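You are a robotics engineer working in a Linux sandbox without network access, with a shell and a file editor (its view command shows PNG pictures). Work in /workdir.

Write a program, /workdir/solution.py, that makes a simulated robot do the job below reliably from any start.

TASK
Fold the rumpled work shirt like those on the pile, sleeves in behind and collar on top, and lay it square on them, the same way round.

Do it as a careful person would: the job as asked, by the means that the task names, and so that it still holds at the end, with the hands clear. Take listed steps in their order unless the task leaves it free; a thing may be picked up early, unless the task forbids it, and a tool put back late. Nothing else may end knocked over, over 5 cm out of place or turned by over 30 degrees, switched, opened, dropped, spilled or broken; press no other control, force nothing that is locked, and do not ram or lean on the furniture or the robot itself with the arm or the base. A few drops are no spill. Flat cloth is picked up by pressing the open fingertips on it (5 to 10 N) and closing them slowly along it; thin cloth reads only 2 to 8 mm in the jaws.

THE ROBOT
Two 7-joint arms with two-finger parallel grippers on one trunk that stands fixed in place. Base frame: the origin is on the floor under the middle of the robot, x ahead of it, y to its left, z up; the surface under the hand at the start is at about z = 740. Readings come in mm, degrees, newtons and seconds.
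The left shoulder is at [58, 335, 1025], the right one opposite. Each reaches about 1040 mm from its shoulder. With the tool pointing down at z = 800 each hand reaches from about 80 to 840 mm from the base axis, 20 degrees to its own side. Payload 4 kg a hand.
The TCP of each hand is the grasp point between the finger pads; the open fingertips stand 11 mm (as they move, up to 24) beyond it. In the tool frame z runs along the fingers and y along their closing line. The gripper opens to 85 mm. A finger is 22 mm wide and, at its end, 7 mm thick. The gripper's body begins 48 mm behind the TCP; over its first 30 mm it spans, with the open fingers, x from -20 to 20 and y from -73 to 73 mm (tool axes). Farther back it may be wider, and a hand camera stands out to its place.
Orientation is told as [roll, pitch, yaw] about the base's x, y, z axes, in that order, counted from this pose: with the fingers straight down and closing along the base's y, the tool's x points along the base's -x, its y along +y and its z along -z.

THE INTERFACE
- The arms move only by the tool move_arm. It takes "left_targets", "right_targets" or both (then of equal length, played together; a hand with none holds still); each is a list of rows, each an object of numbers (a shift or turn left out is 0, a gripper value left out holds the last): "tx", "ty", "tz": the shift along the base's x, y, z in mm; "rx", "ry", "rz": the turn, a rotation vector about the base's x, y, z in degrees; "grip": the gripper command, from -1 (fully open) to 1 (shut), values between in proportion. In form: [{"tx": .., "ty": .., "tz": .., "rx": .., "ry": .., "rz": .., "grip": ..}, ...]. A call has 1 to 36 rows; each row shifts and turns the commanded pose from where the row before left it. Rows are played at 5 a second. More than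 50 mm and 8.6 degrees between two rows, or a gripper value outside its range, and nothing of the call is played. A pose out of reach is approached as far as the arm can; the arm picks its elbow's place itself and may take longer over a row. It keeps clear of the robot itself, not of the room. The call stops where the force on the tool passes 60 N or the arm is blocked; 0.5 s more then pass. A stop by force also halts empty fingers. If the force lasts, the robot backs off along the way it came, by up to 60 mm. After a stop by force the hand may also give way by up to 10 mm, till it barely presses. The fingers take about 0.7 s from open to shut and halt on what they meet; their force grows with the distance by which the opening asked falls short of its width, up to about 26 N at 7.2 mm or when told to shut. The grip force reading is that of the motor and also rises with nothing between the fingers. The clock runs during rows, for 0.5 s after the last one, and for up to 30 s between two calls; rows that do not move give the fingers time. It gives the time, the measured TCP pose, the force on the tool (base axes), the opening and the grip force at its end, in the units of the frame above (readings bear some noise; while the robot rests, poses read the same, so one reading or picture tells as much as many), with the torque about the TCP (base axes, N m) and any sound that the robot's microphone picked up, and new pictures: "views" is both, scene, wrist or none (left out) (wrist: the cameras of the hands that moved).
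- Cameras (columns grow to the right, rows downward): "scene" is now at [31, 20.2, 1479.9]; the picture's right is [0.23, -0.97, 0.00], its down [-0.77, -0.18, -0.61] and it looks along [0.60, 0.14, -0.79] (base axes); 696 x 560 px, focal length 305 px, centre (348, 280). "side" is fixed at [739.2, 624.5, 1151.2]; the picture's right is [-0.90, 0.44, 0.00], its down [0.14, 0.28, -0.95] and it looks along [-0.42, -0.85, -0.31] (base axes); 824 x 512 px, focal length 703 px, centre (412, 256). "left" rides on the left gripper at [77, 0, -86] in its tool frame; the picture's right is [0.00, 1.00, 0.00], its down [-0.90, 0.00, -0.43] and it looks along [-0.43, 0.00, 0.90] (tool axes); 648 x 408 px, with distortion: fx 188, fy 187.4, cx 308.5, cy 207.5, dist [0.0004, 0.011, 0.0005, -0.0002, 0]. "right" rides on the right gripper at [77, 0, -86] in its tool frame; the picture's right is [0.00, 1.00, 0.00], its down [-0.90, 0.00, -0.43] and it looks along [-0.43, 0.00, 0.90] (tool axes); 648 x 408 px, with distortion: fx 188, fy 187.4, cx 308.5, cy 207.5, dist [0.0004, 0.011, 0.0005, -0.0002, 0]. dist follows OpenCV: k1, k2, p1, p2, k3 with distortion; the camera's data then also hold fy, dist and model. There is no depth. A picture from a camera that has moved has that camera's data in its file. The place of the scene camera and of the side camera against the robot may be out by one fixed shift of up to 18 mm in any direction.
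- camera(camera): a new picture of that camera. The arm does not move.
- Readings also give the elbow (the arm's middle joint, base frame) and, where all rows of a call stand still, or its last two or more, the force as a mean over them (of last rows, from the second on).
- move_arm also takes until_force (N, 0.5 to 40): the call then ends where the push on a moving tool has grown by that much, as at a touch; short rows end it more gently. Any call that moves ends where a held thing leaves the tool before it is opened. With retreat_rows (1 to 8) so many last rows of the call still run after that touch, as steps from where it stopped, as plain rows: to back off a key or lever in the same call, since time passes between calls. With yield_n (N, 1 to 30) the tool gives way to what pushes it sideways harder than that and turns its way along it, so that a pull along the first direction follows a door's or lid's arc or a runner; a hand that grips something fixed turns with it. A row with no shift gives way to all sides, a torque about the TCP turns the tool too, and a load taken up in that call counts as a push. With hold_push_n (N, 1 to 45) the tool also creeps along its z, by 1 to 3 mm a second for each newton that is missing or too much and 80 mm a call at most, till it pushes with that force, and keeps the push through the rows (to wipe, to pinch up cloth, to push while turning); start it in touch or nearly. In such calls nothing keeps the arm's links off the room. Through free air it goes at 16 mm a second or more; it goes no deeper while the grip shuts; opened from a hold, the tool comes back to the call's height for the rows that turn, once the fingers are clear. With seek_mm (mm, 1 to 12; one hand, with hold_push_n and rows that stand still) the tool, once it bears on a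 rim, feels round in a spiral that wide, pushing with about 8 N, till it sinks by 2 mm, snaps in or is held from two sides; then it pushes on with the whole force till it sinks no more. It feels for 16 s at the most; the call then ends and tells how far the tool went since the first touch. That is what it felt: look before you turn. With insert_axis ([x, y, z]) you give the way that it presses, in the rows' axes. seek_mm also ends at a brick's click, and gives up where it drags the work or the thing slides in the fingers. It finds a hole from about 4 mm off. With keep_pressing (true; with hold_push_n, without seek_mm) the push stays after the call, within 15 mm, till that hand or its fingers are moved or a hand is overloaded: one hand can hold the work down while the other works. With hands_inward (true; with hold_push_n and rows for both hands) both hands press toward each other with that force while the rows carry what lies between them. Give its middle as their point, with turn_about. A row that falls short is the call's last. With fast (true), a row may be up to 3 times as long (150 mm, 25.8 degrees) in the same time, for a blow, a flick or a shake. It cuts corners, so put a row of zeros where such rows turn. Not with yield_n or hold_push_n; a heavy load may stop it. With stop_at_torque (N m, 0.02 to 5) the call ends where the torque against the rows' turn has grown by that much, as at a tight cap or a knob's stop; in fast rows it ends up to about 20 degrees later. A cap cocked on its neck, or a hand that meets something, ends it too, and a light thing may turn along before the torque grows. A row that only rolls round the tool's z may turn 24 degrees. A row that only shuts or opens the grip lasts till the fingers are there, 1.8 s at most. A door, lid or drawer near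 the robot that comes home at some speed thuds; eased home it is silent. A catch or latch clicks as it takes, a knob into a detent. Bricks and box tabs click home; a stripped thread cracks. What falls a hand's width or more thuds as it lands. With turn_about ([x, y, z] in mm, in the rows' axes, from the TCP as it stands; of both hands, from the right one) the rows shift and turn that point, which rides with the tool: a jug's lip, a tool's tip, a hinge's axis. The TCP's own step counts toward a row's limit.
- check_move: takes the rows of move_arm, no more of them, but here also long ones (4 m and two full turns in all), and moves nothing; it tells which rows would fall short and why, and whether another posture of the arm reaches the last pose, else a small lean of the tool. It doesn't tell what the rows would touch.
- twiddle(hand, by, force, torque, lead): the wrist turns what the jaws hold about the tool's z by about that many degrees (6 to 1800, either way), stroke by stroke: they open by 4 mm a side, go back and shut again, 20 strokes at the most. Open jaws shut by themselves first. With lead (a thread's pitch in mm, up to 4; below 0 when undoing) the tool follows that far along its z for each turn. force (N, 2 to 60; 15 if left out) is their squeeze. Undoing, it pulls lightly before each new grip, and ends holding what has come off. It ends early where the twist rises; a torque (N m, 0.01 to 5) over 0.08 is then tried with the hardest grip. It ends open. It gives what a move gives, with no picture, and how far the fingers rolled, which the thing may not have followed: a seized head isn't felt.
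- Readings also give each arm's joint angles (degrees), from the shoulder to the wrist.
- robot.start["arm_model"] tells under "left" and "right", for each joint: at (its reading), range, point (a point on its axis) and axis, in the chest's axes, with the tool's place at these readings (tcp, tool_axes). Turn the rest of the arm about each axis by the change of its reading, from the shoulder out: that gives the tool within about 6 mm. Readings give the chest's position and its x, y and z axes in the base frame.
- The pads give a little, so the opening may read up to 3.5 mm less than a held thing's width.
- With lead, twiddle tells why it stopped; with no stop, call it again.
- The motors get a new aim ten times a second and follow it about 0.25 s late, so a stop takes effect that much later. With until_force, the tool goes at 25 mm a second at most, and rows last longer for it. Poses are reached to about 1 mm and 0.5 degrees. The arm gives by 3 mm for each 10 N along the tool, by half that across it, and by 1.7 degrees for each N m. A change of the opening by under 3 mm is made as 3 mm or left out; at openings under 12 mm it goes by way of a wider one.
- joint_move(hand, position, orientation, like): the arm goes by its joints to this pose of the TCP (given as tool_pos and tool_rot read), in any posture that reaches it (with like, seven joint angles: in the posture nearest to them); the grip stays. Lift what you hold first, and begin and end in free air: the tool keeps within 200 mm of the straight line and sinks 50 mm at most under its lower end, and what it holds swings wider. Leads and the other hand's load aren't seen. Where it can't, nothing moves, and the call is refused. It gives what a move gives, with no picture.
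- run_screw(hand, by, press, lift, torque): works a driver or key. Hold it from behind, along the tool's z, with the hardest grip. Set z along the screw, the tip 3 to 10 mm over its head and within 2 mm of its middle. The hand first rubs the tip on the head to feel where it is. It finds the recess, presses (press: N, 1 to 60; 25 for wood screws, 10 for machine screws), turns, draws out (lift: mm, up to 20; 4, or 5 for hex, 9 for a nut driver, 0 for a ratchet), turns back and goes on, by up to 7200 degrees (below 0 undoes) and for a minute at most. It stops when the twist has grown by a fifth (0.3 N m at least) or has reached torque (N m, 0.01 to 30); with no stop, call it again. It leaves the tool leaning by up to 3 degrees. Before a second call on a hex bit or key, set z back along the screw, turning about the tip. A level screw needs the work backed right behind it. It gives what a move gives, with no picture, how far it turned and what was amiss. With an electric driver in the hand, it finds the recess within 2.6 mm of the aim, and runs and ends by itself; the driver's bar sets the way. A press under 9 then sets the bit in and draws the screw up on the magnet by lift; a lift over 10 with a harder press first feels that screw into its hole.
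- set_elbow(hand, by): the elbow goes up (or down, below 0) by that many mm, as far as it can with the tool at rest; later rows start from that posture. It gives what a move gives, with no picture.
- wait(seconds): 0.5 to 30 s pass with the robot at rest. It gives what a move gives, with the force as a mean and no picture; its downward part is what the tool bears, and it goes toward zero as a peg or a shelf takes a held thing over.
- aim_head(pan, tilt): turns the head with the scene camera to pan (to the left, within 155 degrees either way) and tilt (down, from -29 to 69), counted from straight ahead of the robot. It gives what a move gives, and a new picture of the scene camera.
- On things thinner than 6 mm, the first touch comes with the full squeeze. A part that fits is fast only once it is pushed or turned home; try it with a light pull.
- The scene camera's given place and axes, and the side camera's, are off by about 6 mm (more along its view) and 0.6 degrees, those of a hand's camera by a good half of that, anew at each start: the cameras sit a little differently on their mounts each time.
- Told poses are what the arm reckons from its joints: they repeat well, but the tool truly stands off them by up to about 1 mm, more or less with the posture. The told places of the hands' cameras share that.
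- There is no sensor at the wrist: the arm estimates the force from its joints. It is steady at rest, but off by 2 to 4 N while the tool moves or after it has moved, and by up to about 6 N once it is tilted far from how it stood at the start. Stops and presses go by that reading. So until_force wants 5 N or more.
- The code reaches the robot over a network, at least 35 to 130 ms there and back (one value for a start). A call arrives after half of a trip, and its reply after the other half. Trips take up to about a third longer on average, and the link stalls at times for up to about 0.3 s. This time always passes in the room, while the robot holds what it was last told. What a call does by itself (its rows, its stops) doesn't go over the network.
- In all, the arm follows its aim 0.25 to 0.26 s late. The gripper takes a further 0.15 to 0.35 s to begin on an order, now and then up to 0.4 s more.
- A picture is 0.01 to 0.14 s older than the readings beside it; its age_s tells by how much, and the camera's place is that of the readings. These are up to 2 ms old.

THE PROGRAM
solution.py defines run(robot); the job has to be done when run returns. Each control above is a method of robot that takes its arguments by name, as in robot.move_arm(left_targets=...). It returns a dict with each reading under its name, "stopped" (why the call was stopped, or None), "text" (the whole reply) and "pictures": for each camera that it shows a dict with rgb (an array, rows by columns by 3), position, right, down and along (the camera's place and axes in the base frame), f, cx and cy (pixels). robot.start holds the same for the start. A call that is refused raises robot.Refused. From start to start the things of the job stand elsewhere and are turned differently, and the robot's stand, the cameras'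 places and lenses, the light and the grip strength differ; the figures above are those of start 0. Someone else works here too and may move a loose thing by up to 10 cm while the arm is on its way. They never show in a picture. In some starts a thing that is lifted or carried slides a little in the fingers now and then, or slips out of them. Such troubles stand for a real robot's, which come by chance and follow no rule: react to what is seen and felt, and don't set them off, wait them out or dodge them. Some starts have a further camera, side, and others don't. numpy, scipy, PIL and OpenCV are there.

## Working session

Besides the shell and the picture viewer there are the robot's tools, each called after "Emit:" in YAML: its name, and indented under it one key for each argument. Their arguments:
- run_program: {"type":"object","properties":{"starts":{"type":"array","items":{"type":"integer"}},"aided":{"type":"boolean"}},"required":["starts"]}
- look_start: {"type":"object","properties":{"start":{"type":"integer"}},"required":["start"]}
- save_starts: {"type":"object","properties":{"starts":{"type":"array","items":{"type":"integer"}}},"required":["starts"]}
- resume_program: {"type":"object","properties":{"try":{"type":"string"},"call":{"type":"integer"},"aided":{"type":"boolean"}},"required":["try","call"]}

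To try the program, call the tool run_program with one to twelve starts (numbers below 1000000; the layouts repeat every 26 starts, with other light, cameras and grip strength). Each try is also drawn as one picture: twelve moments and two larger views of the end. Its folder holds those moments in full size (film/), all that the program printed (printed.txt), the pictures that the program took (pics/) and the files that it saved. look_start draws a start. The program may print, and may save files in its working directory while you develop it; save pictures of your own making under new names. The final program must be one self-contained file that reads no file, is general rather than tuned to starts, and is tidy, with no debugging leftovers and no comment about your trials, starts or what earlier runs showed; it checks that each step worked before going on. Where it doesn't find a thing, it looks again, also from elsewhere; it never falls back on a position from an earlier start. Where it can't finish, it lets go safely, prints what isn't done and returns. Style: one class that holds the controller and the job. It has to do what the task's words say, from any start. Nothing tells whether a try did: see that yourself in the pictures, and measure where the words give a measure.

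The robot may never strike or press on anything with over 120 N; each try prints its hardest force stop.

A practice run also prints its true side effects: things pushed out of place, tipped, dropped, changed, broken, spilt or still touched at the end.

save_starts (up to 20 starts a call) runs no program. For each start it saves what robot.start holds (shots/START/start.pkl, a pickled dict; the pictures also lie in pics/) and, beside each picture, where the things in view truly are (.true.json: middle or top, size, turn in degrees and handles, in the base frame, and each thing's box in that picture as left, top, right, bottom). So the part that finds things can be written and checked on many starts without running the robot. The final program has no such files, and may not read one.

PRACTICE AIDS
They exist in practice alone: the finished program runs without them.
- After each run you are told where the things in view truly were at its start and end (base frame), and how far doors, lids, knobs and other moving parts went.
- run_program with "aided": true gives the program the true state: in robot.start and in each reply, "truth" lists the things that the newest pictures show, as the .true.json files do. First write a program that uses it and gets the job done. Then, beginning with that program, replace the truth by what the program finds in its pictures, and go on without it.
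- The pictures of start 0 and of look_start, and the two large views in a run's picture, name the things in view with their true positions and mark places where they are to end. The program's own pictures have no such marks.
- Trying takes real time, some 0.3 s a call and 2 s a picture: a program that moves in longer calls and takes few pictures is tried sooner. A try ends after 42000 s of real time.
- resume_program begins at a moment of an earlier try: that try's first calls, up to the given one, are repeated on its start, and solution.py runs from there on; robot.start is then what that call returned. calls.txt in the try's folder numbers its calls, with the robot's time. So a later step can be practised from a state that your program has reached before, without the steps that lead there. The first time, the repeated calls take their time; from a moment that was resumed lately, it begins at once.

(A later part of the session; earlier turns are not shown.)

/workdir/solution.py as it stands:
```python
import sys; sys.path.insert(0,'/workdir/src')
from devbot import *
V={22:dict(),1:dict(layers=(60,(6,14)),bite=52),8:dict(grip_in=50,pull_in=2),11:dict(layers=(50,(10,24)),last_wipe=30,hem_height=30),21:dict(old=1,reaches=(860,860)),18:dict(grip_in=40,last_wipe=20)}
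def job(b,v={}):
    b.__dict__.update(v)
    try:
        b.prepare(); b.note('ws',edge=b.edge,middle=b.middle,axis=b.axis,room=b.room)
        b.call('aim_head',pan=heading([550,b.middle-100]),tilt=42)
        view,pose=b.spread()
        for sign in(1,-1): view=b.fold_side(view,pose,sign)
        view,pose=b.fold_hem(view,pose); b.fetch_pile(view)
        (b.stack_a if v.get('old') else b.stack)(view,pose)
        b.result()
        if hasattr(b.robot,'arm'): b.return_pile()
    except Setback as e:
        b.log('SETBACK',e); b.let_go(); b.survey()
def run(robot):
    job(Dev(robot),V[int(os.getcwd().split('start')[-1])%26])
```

View /workdir/view/z.png

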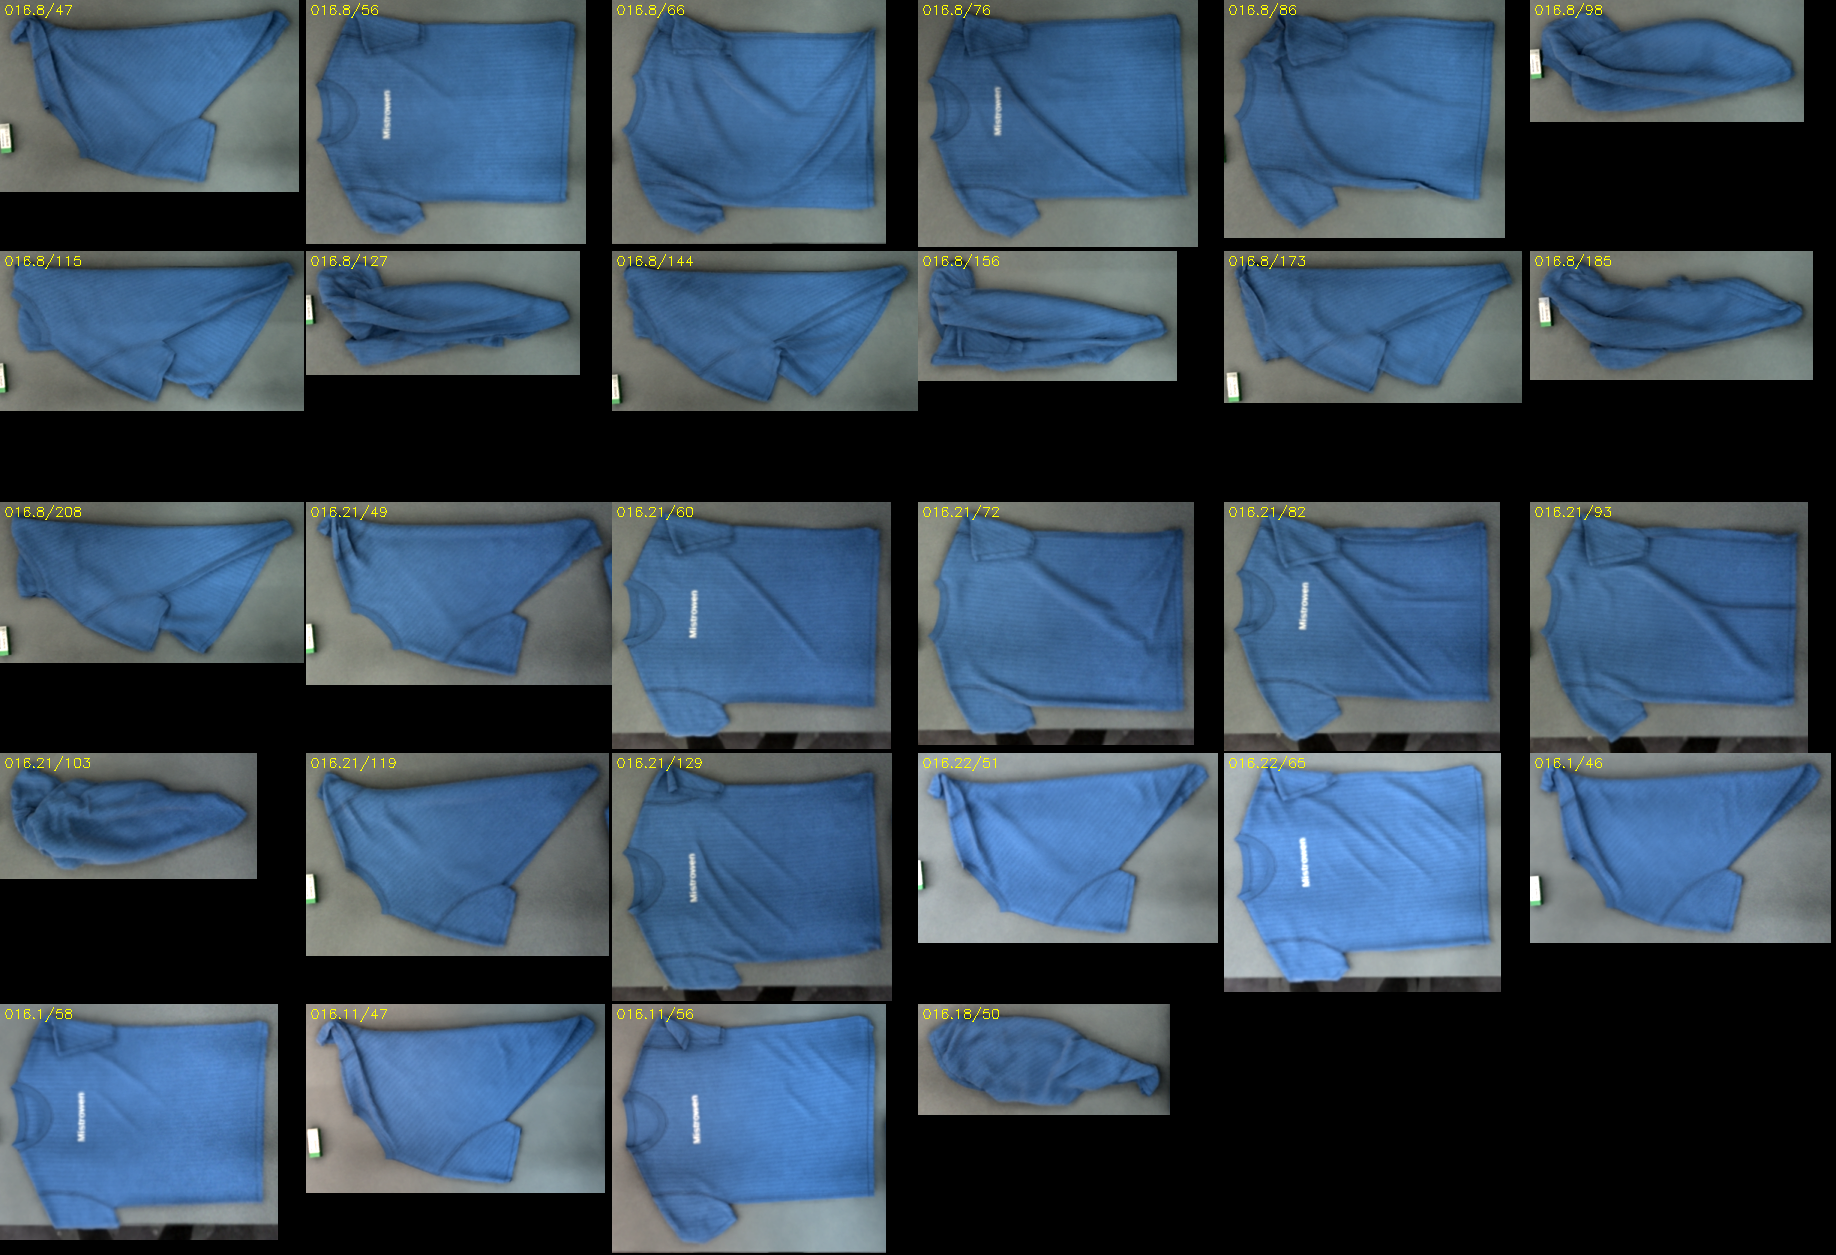

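```bash
cd /workdir; wc -l src/base.py src/devbot.py solution.py; sed -n 1,420p src/base.py
```

```text
  956 src/base.py
   69 src/devbot.py
   18 solution.py
 1043 total
"""Spread out a rumpled T-shirt, fold it like those on the pile and lay it on them."""
import re

import cv2
import numpy as np
from scipy.optimize import minimize
from scipy.spatial.transform import Rotation

HANDS = ("left", "right")
SHOULDER = {"left": np.array([58.0, 335.0, 1025.0]), "right": np.array([58.0, -335.0, 1025.0])}
UPPER_ARM, FOREARM, WRIST_TO_TIPS, TCP_TO_TIPS, CAMERA_OUT = 421.0, 314.0, 332.0, 22.0, 77.0
TABLE, TABLE_DEPTH, PILE_TOP = 740.0, 720.0, 779.0
UP = np.array([0.0, 0.0, 1.0])
LEANS = np.radians(np.arange(-40, 121))

# Top view of the table: rows run toward the robot, columns to its right.
CELL, X_MAX, Y_MAX = 2.0, 1140.0, 1100.0
MAP_X, MAP_Y = np.meshgrid(np.arange(X_MAX, 100, -CELL), np.arange(Y_MAX, -Y_MAX, -CELL), indexing="ij")

# Half outlines in mm (across, toward the collar): the shirt from its hem, a folded one from its middle.
SHIRT = np.array([(0, 0), (240, 0), (240, 400), (292, 395), (365, 525), (207, 600), (88, 645), (75, 660),
                  (40, 644), (0, 640)], float)
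FOLDED = np.array([(0, -179), (115, -176), (134, -165), (138, 140), (88, 165), (75, 180), (40, 166), (0, 163)], float)
FOLD, FOLDED_LENGTH = 140.0, 360.0
SHOULDER_HOLD = np.array([262.0, 574.0])  # where the sleeve's upper edge is in line with the side seam
THICK_PINCH = {"width": 56.0, "scoop": 8.0, "descent": (170, 80, 50, 25, 10)}
RIGHT = np.array([-0.2, -1.0])

BLUE = 0.33  # cloth is at least this much bluer than the table
ONE_LAYER, TWO_LAYERS = 1.1, 2.0  # the least that the jaws read with so much cloth in them
NEAREST_HANG = 240.0  # hanging cloth stays this far ahead of the robot's middle


class Setback(Exception):
    """A step did not work out."""


class Slip(Setback):
    """A hand that should hold cloth is empty."""


def unit(v):
    return np.asarray(v, float) / (np.linalg.norm(v) + 1e-9)


def heading(v):
    return float(np.degrees(np.arctan2(v[1], v[0])))


def toward(degrees):
    return np.array([np.cos(np.radians(degrees)), np.sin(np.radians(degrees))])


def wrap(degrees, period=360.0):
    return (degrees + period / 2) % period - period / 2


def above(xy, height):
    return np.array([xy[0], xy[1], TABLE + height])


def whole(half):
    """The closed outline that has this right half."""
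    return np.vstack([half, half[-2::-1] * [-1, 1]])


def sample(line, step=10.0):
    """Evenly spaced points of a counter-clockwise line, and their outward normals."""
    points, normals = [], []
    for a, b in zip(line[:-1], line[1:]):
        count = max(1, int(round(np.linalg.norm(b - a) / step)))
        points += [a + (b - a) * (i + 0.5) / count for i in range(count)]
        normals += [unit([b[1] - a[1], a[0] - b[0]])] * count
    return np.array(points), np.array(normals)


def to_cell(xy):
    xy = np.asarray(xy, float)
    return np.stack([Y_MAX - xy[..., 1], X_MAX - xy[..., 0]], -1) / CELL


def to_xy(cell):
    cell = np.asarray(cell, float)
    return np.stack([X_MAX - cell[..., 1] * CELL, Y_MAX - cell[..., 0] * CELL], -1)


def region(polygon, grow=0.0):
    """The map cells inside a polygon, or within `grow` mm of it."""
    mask = np.zeros(MAP_X.shape, np.uint8)
    corners = [np.round(to_cell(polygon)).astype(np.int32)]
    cv2.fillPoly(mask, corners, 1)
    if grow:
        cv2.polylines(mask, corners, True, 1, int(2 * grow / CELL))
    return mask > 0


def outlines(mask, least_area):
    """The outer outlines of a mask's patches in the base frame, largest first."""
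    mask = cv2.morphologyEx(mask.astype(np.uint8), cv2.MORPH_OPEN, np.ones((3, 3), np.uint8))
    found = cv2.findContours(mask, cv2.RETR_EXTERNAL, cv2.CHAIN_APPROX_NONE)[0]
    found = sorted(found, key=cv2.contourArea, reverse=True)
    return [to_xy(c[:, 0]) for c in found if cv2.contourArea(c) * CELL ** 2 >= least_area]


def centre(outline):
    moments = cv2.moments(np.float32(outline))
    return np.array([moments["m10"], moments["m01"]]) / moments["m00"]


def depth_map(outline):
    """For each map cell, how far it lies inside the outline (negative outside)."""
    inside = region(outline).astype(np.uint8)
    return CELL * (cv2.distanceTransform(inside, cv2.DIST_L2, 5) - cv2.distanceTransform(1 - inside, cv2.DIST_L2, 5))


def lookup(image, xy):
    cells = to_cell(xy).astype(np.float32).reshape(-1, np.shape(xy)[-2], 2)
    values = cv2.remap(image, cells, None, cv2.INTER_LINEAR, borderMode=cv2.BORDER_REPLICATE)
    return values.reshape(np.shape(xy)[:-1])


def place(pose, points):
    """Pattern points on the table; a pose is (x, y, heading of the collar)."""
    along = toward(pose[2])
    return np.asarray(pose[:2]) + np.asarray(points, float) @ np.array([[along[1], -along[0]], along])


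def unplace(pose, points):
    along = toward(pose[2])
    return (np.asarray(points, float) - pose[:2]) @ np.array([[along[1], -along[0]], along]).T


def misfit(depth, inner, outer, cap):
    """How badly points 6 mm inside and outside a pattern's edge agree with a depth map."""
    error = (np.abs(lookup(depth, inner) - 6) + np.abs(lookup(depth, outer) + 6)) / 2
    return np.minimum(error, cap).mean(-1)


def refine(depth, edge, pose, cap=15.0):
    """The pose near the given one at which a pattern's edge fits best, and its misfit."""
    inner, outer = edge[0] - 6 * edge[1], edge[0] + 6 * edge[1]
    middle = edge[0].mean(0)
    start = np.append(place(pose, middle), pose[2])
    best = minimize(lambda p: misfit(depth, place(p, inner - middle), place(p, outer - middle), cap), start,
                    method="Nelder-Mead", options={"initial_simplex": start + np.vstack([np.zeros(3), np.diag([8, 8, 3])]),
                                                   "xatol": 0.2, "fatol": 0.01})
    return np.append(place(best.x, -middle), best.x[2]), float(best.fun)


def search(depth, outline, edge, anchor, headings):
    """The best pose of a pattern's edge with its anchor point somewhere on the outline."""
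    spots = outline[::5, None]
    tried = []
    for angle in headings:
        inner, outer = (place((0, 0, angle), edge[0] + side * edge[1] - anchor) for side in (-6, 6))
        cost = misfit(depth, spots + inner, spots + outer, 80.0)
        tried.append((cost.min(), angle, spots[cost.argmin(), 0] - place((0, 0, angle), anchor)))
    tried.sort(key=lambda entry: entry[0])
    return min((refine(depth, edge, (*origin, angle), 80.0) for _, angle, origin in tried[:4]), key=lambda fit: fit[1])


def project(picture, points):
    """Pixel places of base-frame points, and whether each lies well in front of the camera."""
    rays = (points - picture["position"]).astype(np.float32)
    ahead = rays @ np.float32(picture["along"])
    seen = ahead > 0.45 * np.linalg.norm(rays, axis=-1)
    ahead = np.maximum(ahead, 1.0)
    x, y = rays @ np.float32(picture["right"]) / ahead, rays @ np.float32(picture["down"]) / ahead
    x, y = np.clip(x, -3, 3), np.clip(y, -3, 3)
    k1, k2, p1, p2, k3 = picture.get("dist", np.zeros(5))
    r2 = x * x + y * y
    radial = 1 + r2 * (k1 + r2 * (k2 + r2 * k3))
    u = picture["cx"] + picture["f"] * (x * radial + 2 * p1 * x * y + p2 * (r2 + 2 * x * x))
    v = picture["cy"] + picture.get("fy", picture["f"]) * (y * radial + p1 * (r2 + 2 * y * y) + 2 * p2 * x * y)
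    return u.astype(np.float32), v.astype(np.float32), seen


def table_tint(tints):
    """The typical value among those near to grey, which is the table in this camera's colour cast."""
    tint = 0.05
    for reach in (0.3, 0.2):
        near = tints[np.abs(tints - tint) < reach]
        tint = np.median(near) if len(near) else tint
    return tint


def top_view(pictures, height):
    """Hand-camera pictures merged on a level plane: colours, and how much bluer than the table they are."""
    points = np.dstack([MAP_X, MAP_Y, np.full_like(MAP_X, height)])
    total = np.zeros(MAP_X.shape + (4,), np.float32)
    weights = np.full(MAP_X.shape, 1e-12, np.float32)
    for picture in pictures:
        u, v, seen = project(picture, points)
        clear_rows = picture["cy"] + 0.13 * picture["f"]  # the gripper fills the rows below
        margin = np.minimum(np.minimum(u, picture["rgb"].shape[1] - 1 - u), np.minimum(v, clear_rows - v))
        nearness = 2e5 / ((points - picture["position"]) ** 2).sum(-1)
        weight = (np.clip(margin / 15, 0, 1) * seen * nearness ** 4).astype(np.float32)
        smooth = cv2.GaussianBlur(picture["rgb"].astype(np.float32), (0, 0), 0.7)
        colours = cv2.remap(smooth, u, v, cv2.INTER_LINEAR)
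        blue = np.log((colours[..., 2] + 6) / (colours[..., 0] + 6))
        blue -= table_tint(blue[(weight > 0.004) & (MAP_X > 380) & (MAP_X < 900)])
        total += weight[..., None] * np.dstack([colours, blue])
        weights += weight
    total /= weights[..., None]
    return total[..., :3], total[..., 3]


def least_lean(hand, tip, outward, duck=0.0):
    """The least lean of the fingers toward `outward` (degrees) with which the arm reaches `tip`, or None.

    With `duck` (up to 1) the hand leans more, which keeps its wrist from under the other arm.
    """
    wanted = duck * np.clip((np.linalg.norm((tip - SHOULDER[hand])[:2]) - 400) / 10, 0, 40)
    leans = LEANS[np.argsort(np.abs(LEANS - np.radians(wanted)), kind="stable")]
    fingers = np.column_stack([np.outer(np.sin(leans), outward), -np.cos(leans)])
    wrist = tip - WRIST_TO_TIPS * fingers - SHOULDER[hand]
    reach = np.linalg.norm(wrist, axis=1)
    level = np.copysign(np.hypot(wrist[:, 0], wrist[:, 1]) + 1e-6, wrist[:, :2] @ (tip - SHOULDER[hand])[:2])
    bend = np.arccos(np.clip((reach ** 2 + FOREARM ** 2 - UPPER_ARM ** 2) / (2 * reach * FOREARM), -1, 1))
    rise = np.arctan2(wrist[:, 2], level) - bend
    forearm = np.column_stack([wrist[:, :2] * (np.cos(rise) / level)[:, None], np.sin(rise)])
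    fits = (reach < 718) & (reach > 275) & ((forearm * fingers).sum(1) > -0.25) & (rise - leans > -1.24)
    return float(np.degrees(leans[fits.argmax()])) if fits.any() else None


def leaning(outward, degrees):
    return Rotation.from_rotvec(np.array([outward[1], -outward[0], 0.0]) * degrees, degrees=True)


def attitude(hand, tip, yaw, duck=0.0):
    """The hand's orientation at `tip`: turned by `yaw`, and as upright as its reach allows."""
    offset = tip - SHOULDER[hand]
    outward = unit(offset[:2])
    lean = least_lean(hand, tip, outward, duck)
    if lean is None:
        lean = np.degrees(np.arctan2(np.linalg.norm(offset[:2]), -offset[2]))
    return leaning(outward, lean) * Rotation.from_euler("z", yaw, degrees=True)


def yaw_for(hand, xy, closing):
    """Of the two yaws that close the fingers along `closing`, the one with the camera on the outer side."""
    neutral = heading(np.asarray(xy[:2]) - SHOULDER[hand][:2]) + 180
    return neutral + wrap(closing - 90 - neutral, 180)


def opening(width):
    return float(np.clip(1 - width / 42.5, -1, 1))


def retraction(width):
    """How far the fingertips stand back from the fingertip point at this opening."""
    return 55.15 - np.sqrt(57.15 ** 2 - (width / 2 - 5.5) ** 2)


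class View:
    """The shirt as seen from above."""

    def __init__(self, colours, blue, outline):
        self.colours, self.blue, self.outline = colours, blue, outline
        self.depth = depth_map(outline)

    def nearest(self, xy):
        return self.outline[np.linalg.norm(self.outline - xy, axis=1).argmin()]

    def farthest(self, direction):
        return self.outline[(self.outline @ direction).argmax()]

    def normal(self, xy):
        """The way out of the cloth at a point of the outline."""
        ring = np.array([toward(angle) for angle in range(0, 360, 10)])
        return -unit((np.clip(lookup(self.depth, xy + 35 * ring), -4, 4)[:, None] * ring).sum(0))

    def rim(self, xy, give=35.0, inset=13.0):
        """Where and how to pinch the rim nearest to a point: (place, closing heading, its leeway)."""
        point = self.nearest(xy)
        normal = self.normal(point)
        return point - inset * normal, heading(normal), give

    def lettering(self):
        """The places of the white print on the chest."""
        inside = self.depth > 10
        if not inside.any():
            return np.zeros((0, 2))
        red = self.colours[..., 0]
        white = inside & (red > 1.55 * np.median(red[inside])) & (self.blue < 0.6 * np.median(self.blue[inside]))
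        return np.column_stack([MAP_X[white], MAP_Y[white]])

    def face_up(self, pose):
        return (np.linalg.norm(self.lettering() - place(pose, (0, 470)), axis=1) < 130).sum() > 40

    def side(self, sign):
        """Pose and misfit of the shirt's side seam, sleeve and shoulder: +1 right of the collar, -1 left of it."""
        points, normals = sample(np.vstack([(210, 0), SHIRT[1:]]))
        return search(self.depth, self.outline, (points * [sign, 1], normals * [sign, 1]),
                      np.array([240.0 * sign, 300.0]), range(0, 360, 6))

    def frame(self, guess, half_width):
        """Pose on the line from the hem's middle to the collar, hem corners, neck, and the collar's misfit."""
        points, normals = sample(whole(SHIRT), 6.0)
        top = (points[:, 1] > 500) & (np.abs(points[:, 0]) < min(half_width, 200))
        collar, cost = min((refine(self.depth, (points[top], normals[top]), np.append(place(guess, shift), guess[2]))
                            for shift in ((0, 0), (-25, 0), (25, 0), (0, -25))), key=lambda fit: fit[1])
        corners = {sign: self.farthest(place((0, 0, guess[2]), (sign, -1.3))) for sign in (1, -1)}
        hem, neck = (corners[1] + corners[-1]) / 2, place(collar, SHIRT[-1])
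        return np.append(hem, heading(neck - hem)), corners, np.append(neck, collar[2]), cost

    def hem_corner(self, pose, sign):
        expected = place(pose, (240 * sign, 0))
        near = self.outline[np.linalg.norm(self.outline - expected, axis=1) < 110]
        return near[(near @ place((0, 0, pose[2]), (0.7 * sign, -1))).argmax()] if len(near) else self.nearest(expected)

    def package(self, guess):
        """The pose of the folded shirt: in the middle of its fold, heading between its sides."""
        fold = self.ends(guess, 0)[0]
        middles = [place(guess, (self.edges(guess, fold + along).mean(), fold + along)) for along in range(40, 261, 20)]
        direction = np.polyfit(np.arange(len(middles)), middles, 1)[0]
        pose = np.append(np.mean(middles, axis=0), heading(direction))
        return np.append(place(pose, (0, np.mean([self.ends(pose, across)[0] for across in (-90, 0, 90)]))), pose[2])

    def edges(self, pose, along):
        """The outline's left and right end, across the shirt, at this distance from the hem."""
        points = unplace(pose, self.outline)
        across = points[np.abs(points[:, 1] - along) < 6, 0]
        return np.array([across.min(), across.max()]) if len(across) else np.zeros(2)

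    def ends(self, pose, across):
        """The outline's lower and upper end, along the shirt, at this distance from its middle line."""
        points = unplace(pose, self.outline)
        along = points[np.abs(points[:, 0] - across) < 6, 1]
        return np.array([along.min(), along.max()]) if len(along) else np.zeros(2)

    def creases(self, pose, half_width, start, end):
        """The share of a panel of the shirt that shows the dark lines of creases."""
        panel = region(place(pose, [(-half_width, start), (half_width, start), (half_width, end), (-half_width, end)]))
        shade = cv2.GaussianBlur(np.log(self.colours[..., 2] + 6), (0, 0), 1.5)
        dark = cv2.morphologyEx(shade, cv2.MORPH_BLACKHAT, np.ones((11, 11), np.uint8)) > 0.07
        return float(dark[panel & (self.depth > 12)].sum() / panel.sum())


class ShirtFolder:
    def __init__(self, robot):
        self.robot = robot
        self.state = dict(robot.start)
        self.yaw = {hand: 180.0 for hand in HANDS}
        self.duck = {hand: 0.0 for hand in HANDS}
        self.holding = set()
        self.edge = 230.0
        self.middle, self.axis, self.room = 0.0, 550.0, 760.0
        self.pile = self.pile_home = None
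        self.bias = {hand: np.zeros(3) for hand in HANDS}

    # ---- moving ----

    def call(self, control, **arguments):
        reply = getattr(self.robot, control)(**arguments)
        self.state.update(reply)
        for hand, picture in (reply.get("pictures") or {}).items():
            if hand in HANDS:
                picture["position"] = picture["position"] - self.orientation(hand).apply(self.bias[hand])
        return reply

    def orientation(self, hand):
        return Rotation.from_euler("xyz", self.state[hand + "_tool_rot"], degrees=True)

    def tip(self, hand):
        return np.array(self.state[hand + "_tool_pos"]) - TCP_TO_TIPS * self.orientation(hand).apply(UP)

    def swivel(self, hand):
        """By how many degrees the elbow stands turned from its highest place; positive is away from the other arm."""
        wrist = self.tip(hand) + WRIST_TO_TIPS * self.orientation(hand).apply(UP) - SHOULDER[hand]
        elbow = self.state[hand + "_elbow"] - SHOULDER[hand]
        sideways = unit(np.cross(UP, wrist))
        turn = np.degrees(np.arctan2(elbow @ sideways, elbow @ np.cross(unit(wrist), sideways)))
        return float(turn if hand == "left" else -turn)

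    def play(self, poses, fast=False, views="none", resumed=0):
        """Take the hands through equally long lists of (fingertip point, orientation, grip or None)."""
        most_mm, most_degrees = (145.0, 20.0) if fast else (49.5, 8.5)
        steps, stages = {hand: [] for hand in poses}, []
        last = {hand: (np.array(self.state[hand + "_tool_pos"]), self.orientation(hand)) for hand in poses}
        for number, stage in enumerate(zip(*poses.values())):
            changes = {}
            for hand, (tip, orientation, grip) in zip(poses, stage):
                tcp = tip + TCP_TO_TIPS * orientation.apply(UP)
                changes[hand] = (tcp - last[hand][0], (orientation * last[hand][1].inv()).as_rotvec(degrees=True), grip)
                last[hand] = (tcp, orientation)
            count = 1 + int(max(max(np.linalg.norm(shift) / most_mm, np.linalg.norm(turn) / most_degrees)
                                for shift, turn, _ in changes.values()))
            stages += [number] * count
            for hand, (shift, turn, grip) in changes.items():
                row = dict(zip(("tx", "ty", "tz", "rx", "ry", "rz"), (np.append(shift, turn) / count).tolist()))
                steps[hand] += [row if grip is None else dict(row, grip=grip)] * count
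        for first in range(0, len(stages), 36):
            reply = self.call("move_arm", fast=fast, views=views if first + 36 >= len(stages) else "none",
                              **{hand + "_targets": rows[first:first + 36] for hand, rows in steps.items()})
            slip = re.search(r"row (\d+).*left the tool", reply["stopped"] or "")
            if slip and resumed < 3 and self.hold() >= ONE_LAYER:
                number = stages[min(first + int(slip.group(1)), len(stages)) - 1]
                return self.play({hand: way[number:] for hand, way in poses.items()}, fast, views, resumed + 1)
            if slip:
                raise Slip("the cloth slipped out of the fingers")
            if reply["stopped"]:
                raise Setback(f"the arms were stopped ({reply['stopped']})")
        for hand in poses:
            if np.linalg.norm(np.array(self.state[hand + "_tool_pos"]) - last[hand][0]) > 25:
                raise Setback(f"the {hand} hand fell short")
        return reply

    def glide(self, ways, step=46.0, ease=2, yaws=None, straighten=False, views="none"):
        """Move the fingertips together along polylines, starting and ending gently."""
        lines = {hand: np.vstack([self.tip(hand), way]) for hand, way in ways.items()}
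        turns = {hand: (yaws or {}).get(hand, self.yaw[hand]) - self.yaw[hand] for hand in ways}
        legs = np.max([np.linalg.norm(np.diff(line, axis=0), axis=1) for line in lines.values()], axis=0)
        marks = np.append(0, np.cumsum(legs + 1e-6))
        count = ease + 1 + int(max(marks[-1] / step, max(map(abs, turns.values())) / (step / 7)))
        pace = np.minimum(ease + 1, np.minimum(np.arange(1, count + 1), np.arange(count, 0, -1)))
        poses = {}
        for hand, line in lines.items():
            poses[hand] = []
            for done in np.cumsum(pace) / pace.sum():
```

```bash
cd /workdir; sed -n 420,700p src/base.py
```

```text
            for done in np.cumsum(pace) / pace.sum():
                tip = np.array([np.interp(done * marks[-1], marks, line[:, axis]) for axis in range(3)])
                duck = self.duck[hand] * (1 - done * straighten)
                poses[hand].append((tip, attitude(hand, tip, self.yaw[hand] + done * turns[hand], duck), None))
            self.yaw[hand] += turns[hand]
            self.duck[hand] = duck
        return self.play(poses, fast=step > 48, views=views)

    def home(self, hands=HANDS):
        for hand in hands:
            side = np.sign(SHOULDER[hand][1])
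            self.call("joint_move", hand=hand, position=[480, 290 * side, 1100], orientation=[0, 0, 180],
                      like=[6, 20, 0, 75, 0, 85, -6 * side])
            self.yaw[hand], self.duck[hand] = 180.0, 0.0

    def park(self, hand, y):
        """Take an idle hand at least as far to its own side as `y`."""
        tip = self.tip(hand)
        if (y - tip[1]) * SHOULDER[hand][1] > 0:
            self.glide({hand: [[440, y, 1075]]}, step=120, ease=0, yaws={hand: 180.0})

    def raise_elbows(self, hands=HANDS):
        """Turning the wrists makes the elbows wander; put them back on top."""
        for hand in hands:
            if abs(self.swivel(hand)) > 9:
                self.call("set_elbow", hand=hand, by=300)

    # ---- seeing ----

    def scan(self, columns):
        """Hand-camera pictures of the table's whole depth; `columns` gives the y of each hand that looks."""
        rows = [(self.edge + 150, 0.0), (min(self.edge + 420, 640.0), max(0.0, (self.edge - 200) / 9))]
        if np.mean([self.tip(hand)[0] for hand in columns]) > self.edge + 300:
            rows.reverse()
        pictures = []
        for x, lean in rows:
            poses = {}
            for hand, y in columns.items():
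                tip = np.array([x + 5 * lean, y, 1075.0])
                upright = attitude(hand, tip, 180.0)
                tilted = leaning((1, 0), lean) * Rotation.from_euler("z", 180, degrees=True)
                poses[hand] = [(tip, tilted if lean and (least_lean(hand, tip, (1, 0)) or 0) < lean else upright, -1.0)]
                self.yaw[hand] = 180.0
            reply = self.play(poses, fast=True, views="wrist")
            pictures += [reply["pictures"][hand] for hand in columns]
        self.raise_elbows()
        return pictures

    def find_workspace(self):
        """Find the table's edge, the pile, and the free stretch of table between it and the other things."""
        for columns in ({"left": 290, "right": -290}, {"left": 450, "right": -150}):
            pictures = self.scan(columns)
            blue = top_view(pictures, PILE_TOP - 7)[1]
            fits = [self.fit_pile(outline) for outline in outlines(blue > BLUE, 50000)]
            if fits and min(cost for _, cost in fits) < 14:
                break
        else:
            raise Setback("the pile was not found")
        self.pile = min(fits, key=lambda fit: fit[1])[0]
        colours, blue = top_view(pictures, TABLE + 4)
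        rows, columns = (MAP_X[:, 0] < 430) & (MAP_X[:, 0] > 170), np.abs(MAP_Y[0]) < 350
        band, bare = colours[rows][:, columns], (blue[rows][:20, columns] < 0.2).all(0)
        change = np.median(np.abs(band / (np.median(band[:20], axis=0) + 1) - 1).max(-1)[:, bare], axis=1)
        self.edge = float(MAP_X[rows, 0][np.argmax(change > 0.22)]) if change.max() > 0.22 else 200.0
        grey = colours.mean(-1)
        other = (grey > 1.3 * cv2.medianBlur(np.minimum(grey, 255).astype(np.uint8), 91)) | (blue < -0.35)
        other &= (MAP_X > self.edge + 30) & (MAP_X < self.edge + 450) & (cv2.erode(grey, np.ones((25, 25))) > 5)
        for outline in outlines(blue > 0.25, 15000):
            other &= ~region(outline, 25)
        self.locate_pile()
        right = place(self.pile, whole(FOLDED))[:, 1].max() + 8
        left = min([y for y in (o[:, 1].min() for o in outlines(other, 400)) if y > right + 300], default=right + 780)
        self.room = left - right
        self.middle = float(np.clip(100, min(right + 380, (left + right) / 2), max(left - 380, (left + right) / 2)))
        self.axis = max(self.edge + 305, 605.0)

    def calibrate(self, hand, xy, height):
        """Find how far a hand's camera sees things off their place: look at the cloth at `xy` twice, half a turn apart."""
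        target = np.append(xy, height)
        outward = unit((target - SHOULDER[hand])[:2])
        neutral = heading(outward) + 180
        for lean in range(0, 50, 5):
            tilt = leaning(outward, lean)
            needed = least_lean(hand, target + tilt.apply([0, 0, 330]) + np.append(20 * outward, 0), outward)
            if needed is not None and needed <= lean:
                break
        self.glide({hand: [target + tilt.apply([0, 0, 330])]}, step=120, ease=0, yaws={hand: neutral})
        seen = []
        for yaw in (neutral - 90, neutral, neutral + 90, neutral):
            turn = tilt * Rotation.from_euler("z", yaw, degrees=True)
            tip = target + turn.apply([CAMERA_OUT * (yaw != neutral), 0, 330])
            reply = self.play({hand: [(tip, turn, -1.0)]}, fast=True, views="none" if yaw == neutral else "wrist")
            self.raise_elbows([hand])
            if yaw != neutral:
                near = np.hypot(MAP_X - xy[0], MAP_Y - xy[1]) < 260
                patches = outlines((top_view([reply["pictures"][hand]], height)[1] > BLUE) & near, 8000)
                seen += [(centre(patch), turn) for patch in patches[:1]]
        if len(seen) == 2 and np.linalg.norm(seen[0][0] - seen[1][0]) < 30:
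            self.bias[hand] += seen[0][1].inv().apply(np.append(seen[0][0] - seen[1][0], 0) / 2) * [1, 1, 0]
        self.note("bias " + hand, bias=self.bias[hand], lean=lean)

    @staticmethod
    def fit_pile(outline):
        depth = depth_map(outline)
        return min((refine(depth, sample(whole(FOLDED)), (*outline.mean(0), angle), 30.0) for angle in (-20, 0, 20)),
                   key=lambda fit: fit[1])

    def locate_pile(self, height=PILE_TOP - 6):
        """Measure the pile from straight above; returns that view of it."""
        for _ in range(3):
            y = self.pile[1]
            self.park("left", y + 560)
            colours, blue = top_view(self.scan({"right": max(y, -640.0)}), height)
            patches = outlines((blue > BLUE) & region(place(self.pile, whole(FOLDED)), 130), 50000)
            if patches:
                pose, cost = self.fit_pile(patches[0])
                moved = np.linalg.norm(pose[:2] - self.pile[:2])
                self.pile = pose
                if moved < 80:
                    return View(colours, blue, patches[0])
        raise Setback("the pile was not found again")

    def survey(self, height=4.0):
        colours, blue = top_view(self.scan({"left": self.middle + 210, "right": self.middle - 210}), TABLE + height)
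        return self.shirt_in(colours, blue)

    def shirt_in(self, colours, blue):
        pile = np.vstack([place(self.pile, whole(FOLDED)) + shift for shift in ((0, 6), (30, -70), (-30, -70))])
        cloth = (blue > BLUE) & ~region(cv2.convexHull(np.float32(pile))[:, 0], 12) & (MAP_X > self.edge - 90)
        patches = outlines(cloth, 8000)
        if not patches:
            raise Setback("the shirt was not found")
        return View(colours, blue, patches[0])

    # ---- handling cloth ----

    def pinch_pose(self, hand, xy, normal, give, floor=0.0, scoop=0.0, duck=0.0, hover=105.0):
        """Fingertip point, orientation, yaw and awkwardness of a pinch with both fingertips on the table."""
        options = []
        for closing in normal + np.linspace(-give, give, 9):
            outward = toward(closing + 90)
            radial = outward @ unit(xy - SHOULDER[hand][:2])
            outward = outward * np.sign(radial + 1e-6)
            under_wrist = xy + WRIST_TO_TIPS * np.radians(scoop) * toward(closing)
            leans = [least_lean(hand, above(under_wrist, height), outward, duck) for height in (floor, floor + hover - 40)]
            if None not in leans and max(map(abs, leans)) < 56:
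                lean, yaw = max(leans, key=abs), yaw_for(hand, xy, closing)
                turn = leaning(outward, lean) * leaning(toward(closing), -scoop) * Rotation.from_euler("z", yaw, degrees=True)
                tip = above(xy, floor + 9 * abs(np.sin(np.radians(lean))))
                options.append((tip, turn, yaw, (not duck) * abs(lean) + 0.15 * abs(closing - normal) + 80 * duck * (1 - abs(radial))))
        return min(options, key=lambda option: option[3], default=(None, None, None, np.inf))

    def approach(self, goals, width, height=105.0):
        """Turn the wrists where they are, then bring each hand to hover over its (fingertip point, orientation, yaw)."""
        ready, hover = {}, {}
        for hand, (tip, turn, self.yaw[hand]) in goals.items():
            ready[hand] = [(self.tip(hand), attitude(hand, self.tip(hand), self.yaw[hand]), opening(width))]
            hover[hand] = [(tip + height * turn.apply(UP), turn, None)]
        for poses in (ready, hover):
            self.play(poses, fast=True)
            self.raise_elbows(goals)

    def pinch(self, spots, width=44.0, floor=0.5, scoop=0.0, lift=30.0, descent=(105, 14, 5)):
        """Press the open fingertips on the cloth at each hand's spot, shut them, lift, and check the hold."""
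        goals = {hand: self.pinch_pose(hand, *spot, floor, scoop, self.duck[hand], descent[0])[:3] for hand, spot in spots.items()}
        if any(tip is None for tip, _, _ in goals.values()):
            raise Setback("the cloth is out of reach")
        self.approach(goals, width, descent[0])
        grasp = {hand: [(tip + height * UP, turn, None) for height in descent[1:]]
                 + [(tip, turn, None), (tip, turn, 1.0), (tip + lift * UP, turn, None)] for hand, (tip, turn, _) in goals.items()}
        self.holding |= set(spots)
        self.play(grasp)
        self.check_hold()

    def pinch_layers(self, rims, width, scoops, floor=0.0):
        """Pinch a thick edge: the inner finger rests on top while the outer one slides along the table toward it."""
        stages, goals = {}, {}
        for hand, (xy, normal, give) in rims.items():
            yaw = self.pinch_pose(hand, xy - width / 2 * toward(normal), normal, give, 0.0, scoops[1], self.duck[hand])[2]
            if yaw is None:
                raise Setback("the cloth is out of reach")
            closing = normal + wrap(yaw + 90 - normal, 180)
            count = int(width / 12)
            stages[hand] = []
            for gap, scoop in zip(np.linspace(width, 14, count), np.linspace(*scoops, count)):
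                height = floor + (gap / 2 + 7) * np.sin(np.radians(scoop)) - retraction(gap)
                tip, turn, _, _ = self.pinch_pose(hand, xy - (width - gap / 2) * toward(closing), closing, 0.0, height, scoop, self.duck[hand])
                if tip is None:
                    raise Setback("the cloth is out of reach")
                stages[hand].append((tip, turn, opening(gap)))
            goals[hand] = (*stages[hand][0][:2], yaw)
        self.approach(goals, width)
        self.holding |= set(rims)
        self.play({hand: [(poses[0][0] + height * UP, poses[0][1], None) for height in (22, 9, 0)] for hand, poses in stages.items()}, views="both")
        self.note("down", **{hand: poses[0][0] for hand, poses in stages.items()})
        self.play({hand: poses[1:] + [(*poses[-1][:2], 1.0)] for hand, poses in stages.items()}, views="both")
        self.note("shut", **{hand: poses[-1][0] for hand, poses in stages.items()})
        self.check_hold()

    def take(self, view, choose, least=TWO_LAYERS, width=44.0, **how):
        """Pinch the spots that `choose` finds in a view; after a poor hold, look again and open wider."""
        for attempt in range(3):
            spots = choose(view)
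            try:
                self.pinch(spots, width + 14 * (attempt > 0), **how)
                if self.hold() >= least or attempt == 2:
                    return {hand: spot[0] for hand, spot in spots.items()}
            except Slip:
                pass
            self.glide({hand: [above(self.tip(hand)[:2], 10)] for hand in spots}, ease=0)
            self.release({hand: 35 * toward(spot[1]) for hand, spot in spots.items()})
            before, view = view, self.survey()
            if np.linalg.norm(centre(view.outline) - centre(before.outline)) > 25:
                raise Setback("the shirt was moved")
        raise Setback("the cloth could not be pinched")

    def hold(self):
        """The thinnest hold of the hands that should hold cloth."""
        return min((self.state[hand + "_width"] for hand in self.holding), default=np.inf)

    def check_hold(self):
        if self.hold() < ONE_LAYER:
            raise Slip("a hand holds no cloth")

    def carry(self, ways, **options):
        self.glide(ways, **options)
        self.check_hold()

    def release(self, wipes, width=24.0):
        """Open the fingers a little and stroke outward by each hand's shift, which lays the pinched end flat."""
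        poses = {}
        for hand, shift in wipes.items():
            tip, turn = self.tip(hand), self.orientation(hand)
            way = [tip + np.append(shift, 0) / 2, tip + np.append(shift, 0), tip + np.append(shift, 90)]
            poses[hand] = [(tip, turn, opening(width))] + [
                (p, attitude(hand, p, self.yaw[hand], self.duck[hand]), None) for p in way]
            self.duck[hand] = 0.0
        self.holding -= set(wipes)
        self.play(poses)

    def lay(self, ends, drop, turn=0.0):
        """Hang the cloth from both hands, then let it down moving away from the robot till they are at `ends`."""
        far = np.mean([xy[0] for xy in ends.values()])
        travel = min(drop + 12, far - NEAREST_HANG)

        def way(*stations):
            return {hand: [above((far - travel + ahead, xy[1]) + ahead / travel * np.array([xy[0] - far, 0]), height)
                           for ahead, height in stations] for hand, xy in ends.items()}

        yaws = {hand: yaw_for(hand, ends[hand], self.yaw[hand] + 90) for hand in HANDS}
        yaws = {hand: self.yaw[hand] + np.clip(yaws[hand] + turn - self.yaw[hand], -60, 60) for hand in HANDS}
        self.carry(way((0, drop + 40)), step=85, ease=3, yaws=yaws)
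        self.carry(way((15, travel - 20), (0.8 * travel, 0.22 * travel), (travel, 8)), ease=1)
        self.release({"left": np.array([38.0, 15.0]), "right": np.array([38.0, -15.0])})

    def let_go(self):
        """After a setback: put down what is still held on the free part of the table, and clear the hands."""
        held = [hand for hand in HANDS if hand in self.holding and self.state[hand + "_width"] >= ONE_LAYER]
        keep = held[0] if held and self.tip(held[0])[2] > TABLE + 90 else None
        self.holding = {keep} - {None}
        for hand in HANDS:
            if hand != keep:
                tip, turn = self.tip(hand), self.orientation(hand)
                self.play({hand: [(tip, turn, opening(50)), (tip + 70 * turn.apply(UP), turn, None)]})
                self.glide({hand: [np.append(tip[:2], max(tip[2], 1000.0))]}, step=90, ease=0, straighten=True)
        if keep:
            self.trail_down(keep)
        self.home()

    # ---- spreading the shirt out ----

    @staticmethod
    def heap_spot(view, direction):
        return view.rim(view.farthest(direction), give=55, inset=28)

    def trail_down(self, hand):
        """Hang the shirt from one hand and let it down in a line, so that its lowest corner ends up at the left."""
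        x, y = self.edge + 240, min(self.middle + min(280, self.room / 2 - 170), 600.0 if hand == "left" else 330.0)
        end = max(y - 560, self.middle - 280)
        if hand == "left":
            self.park("right", end - 280)
```

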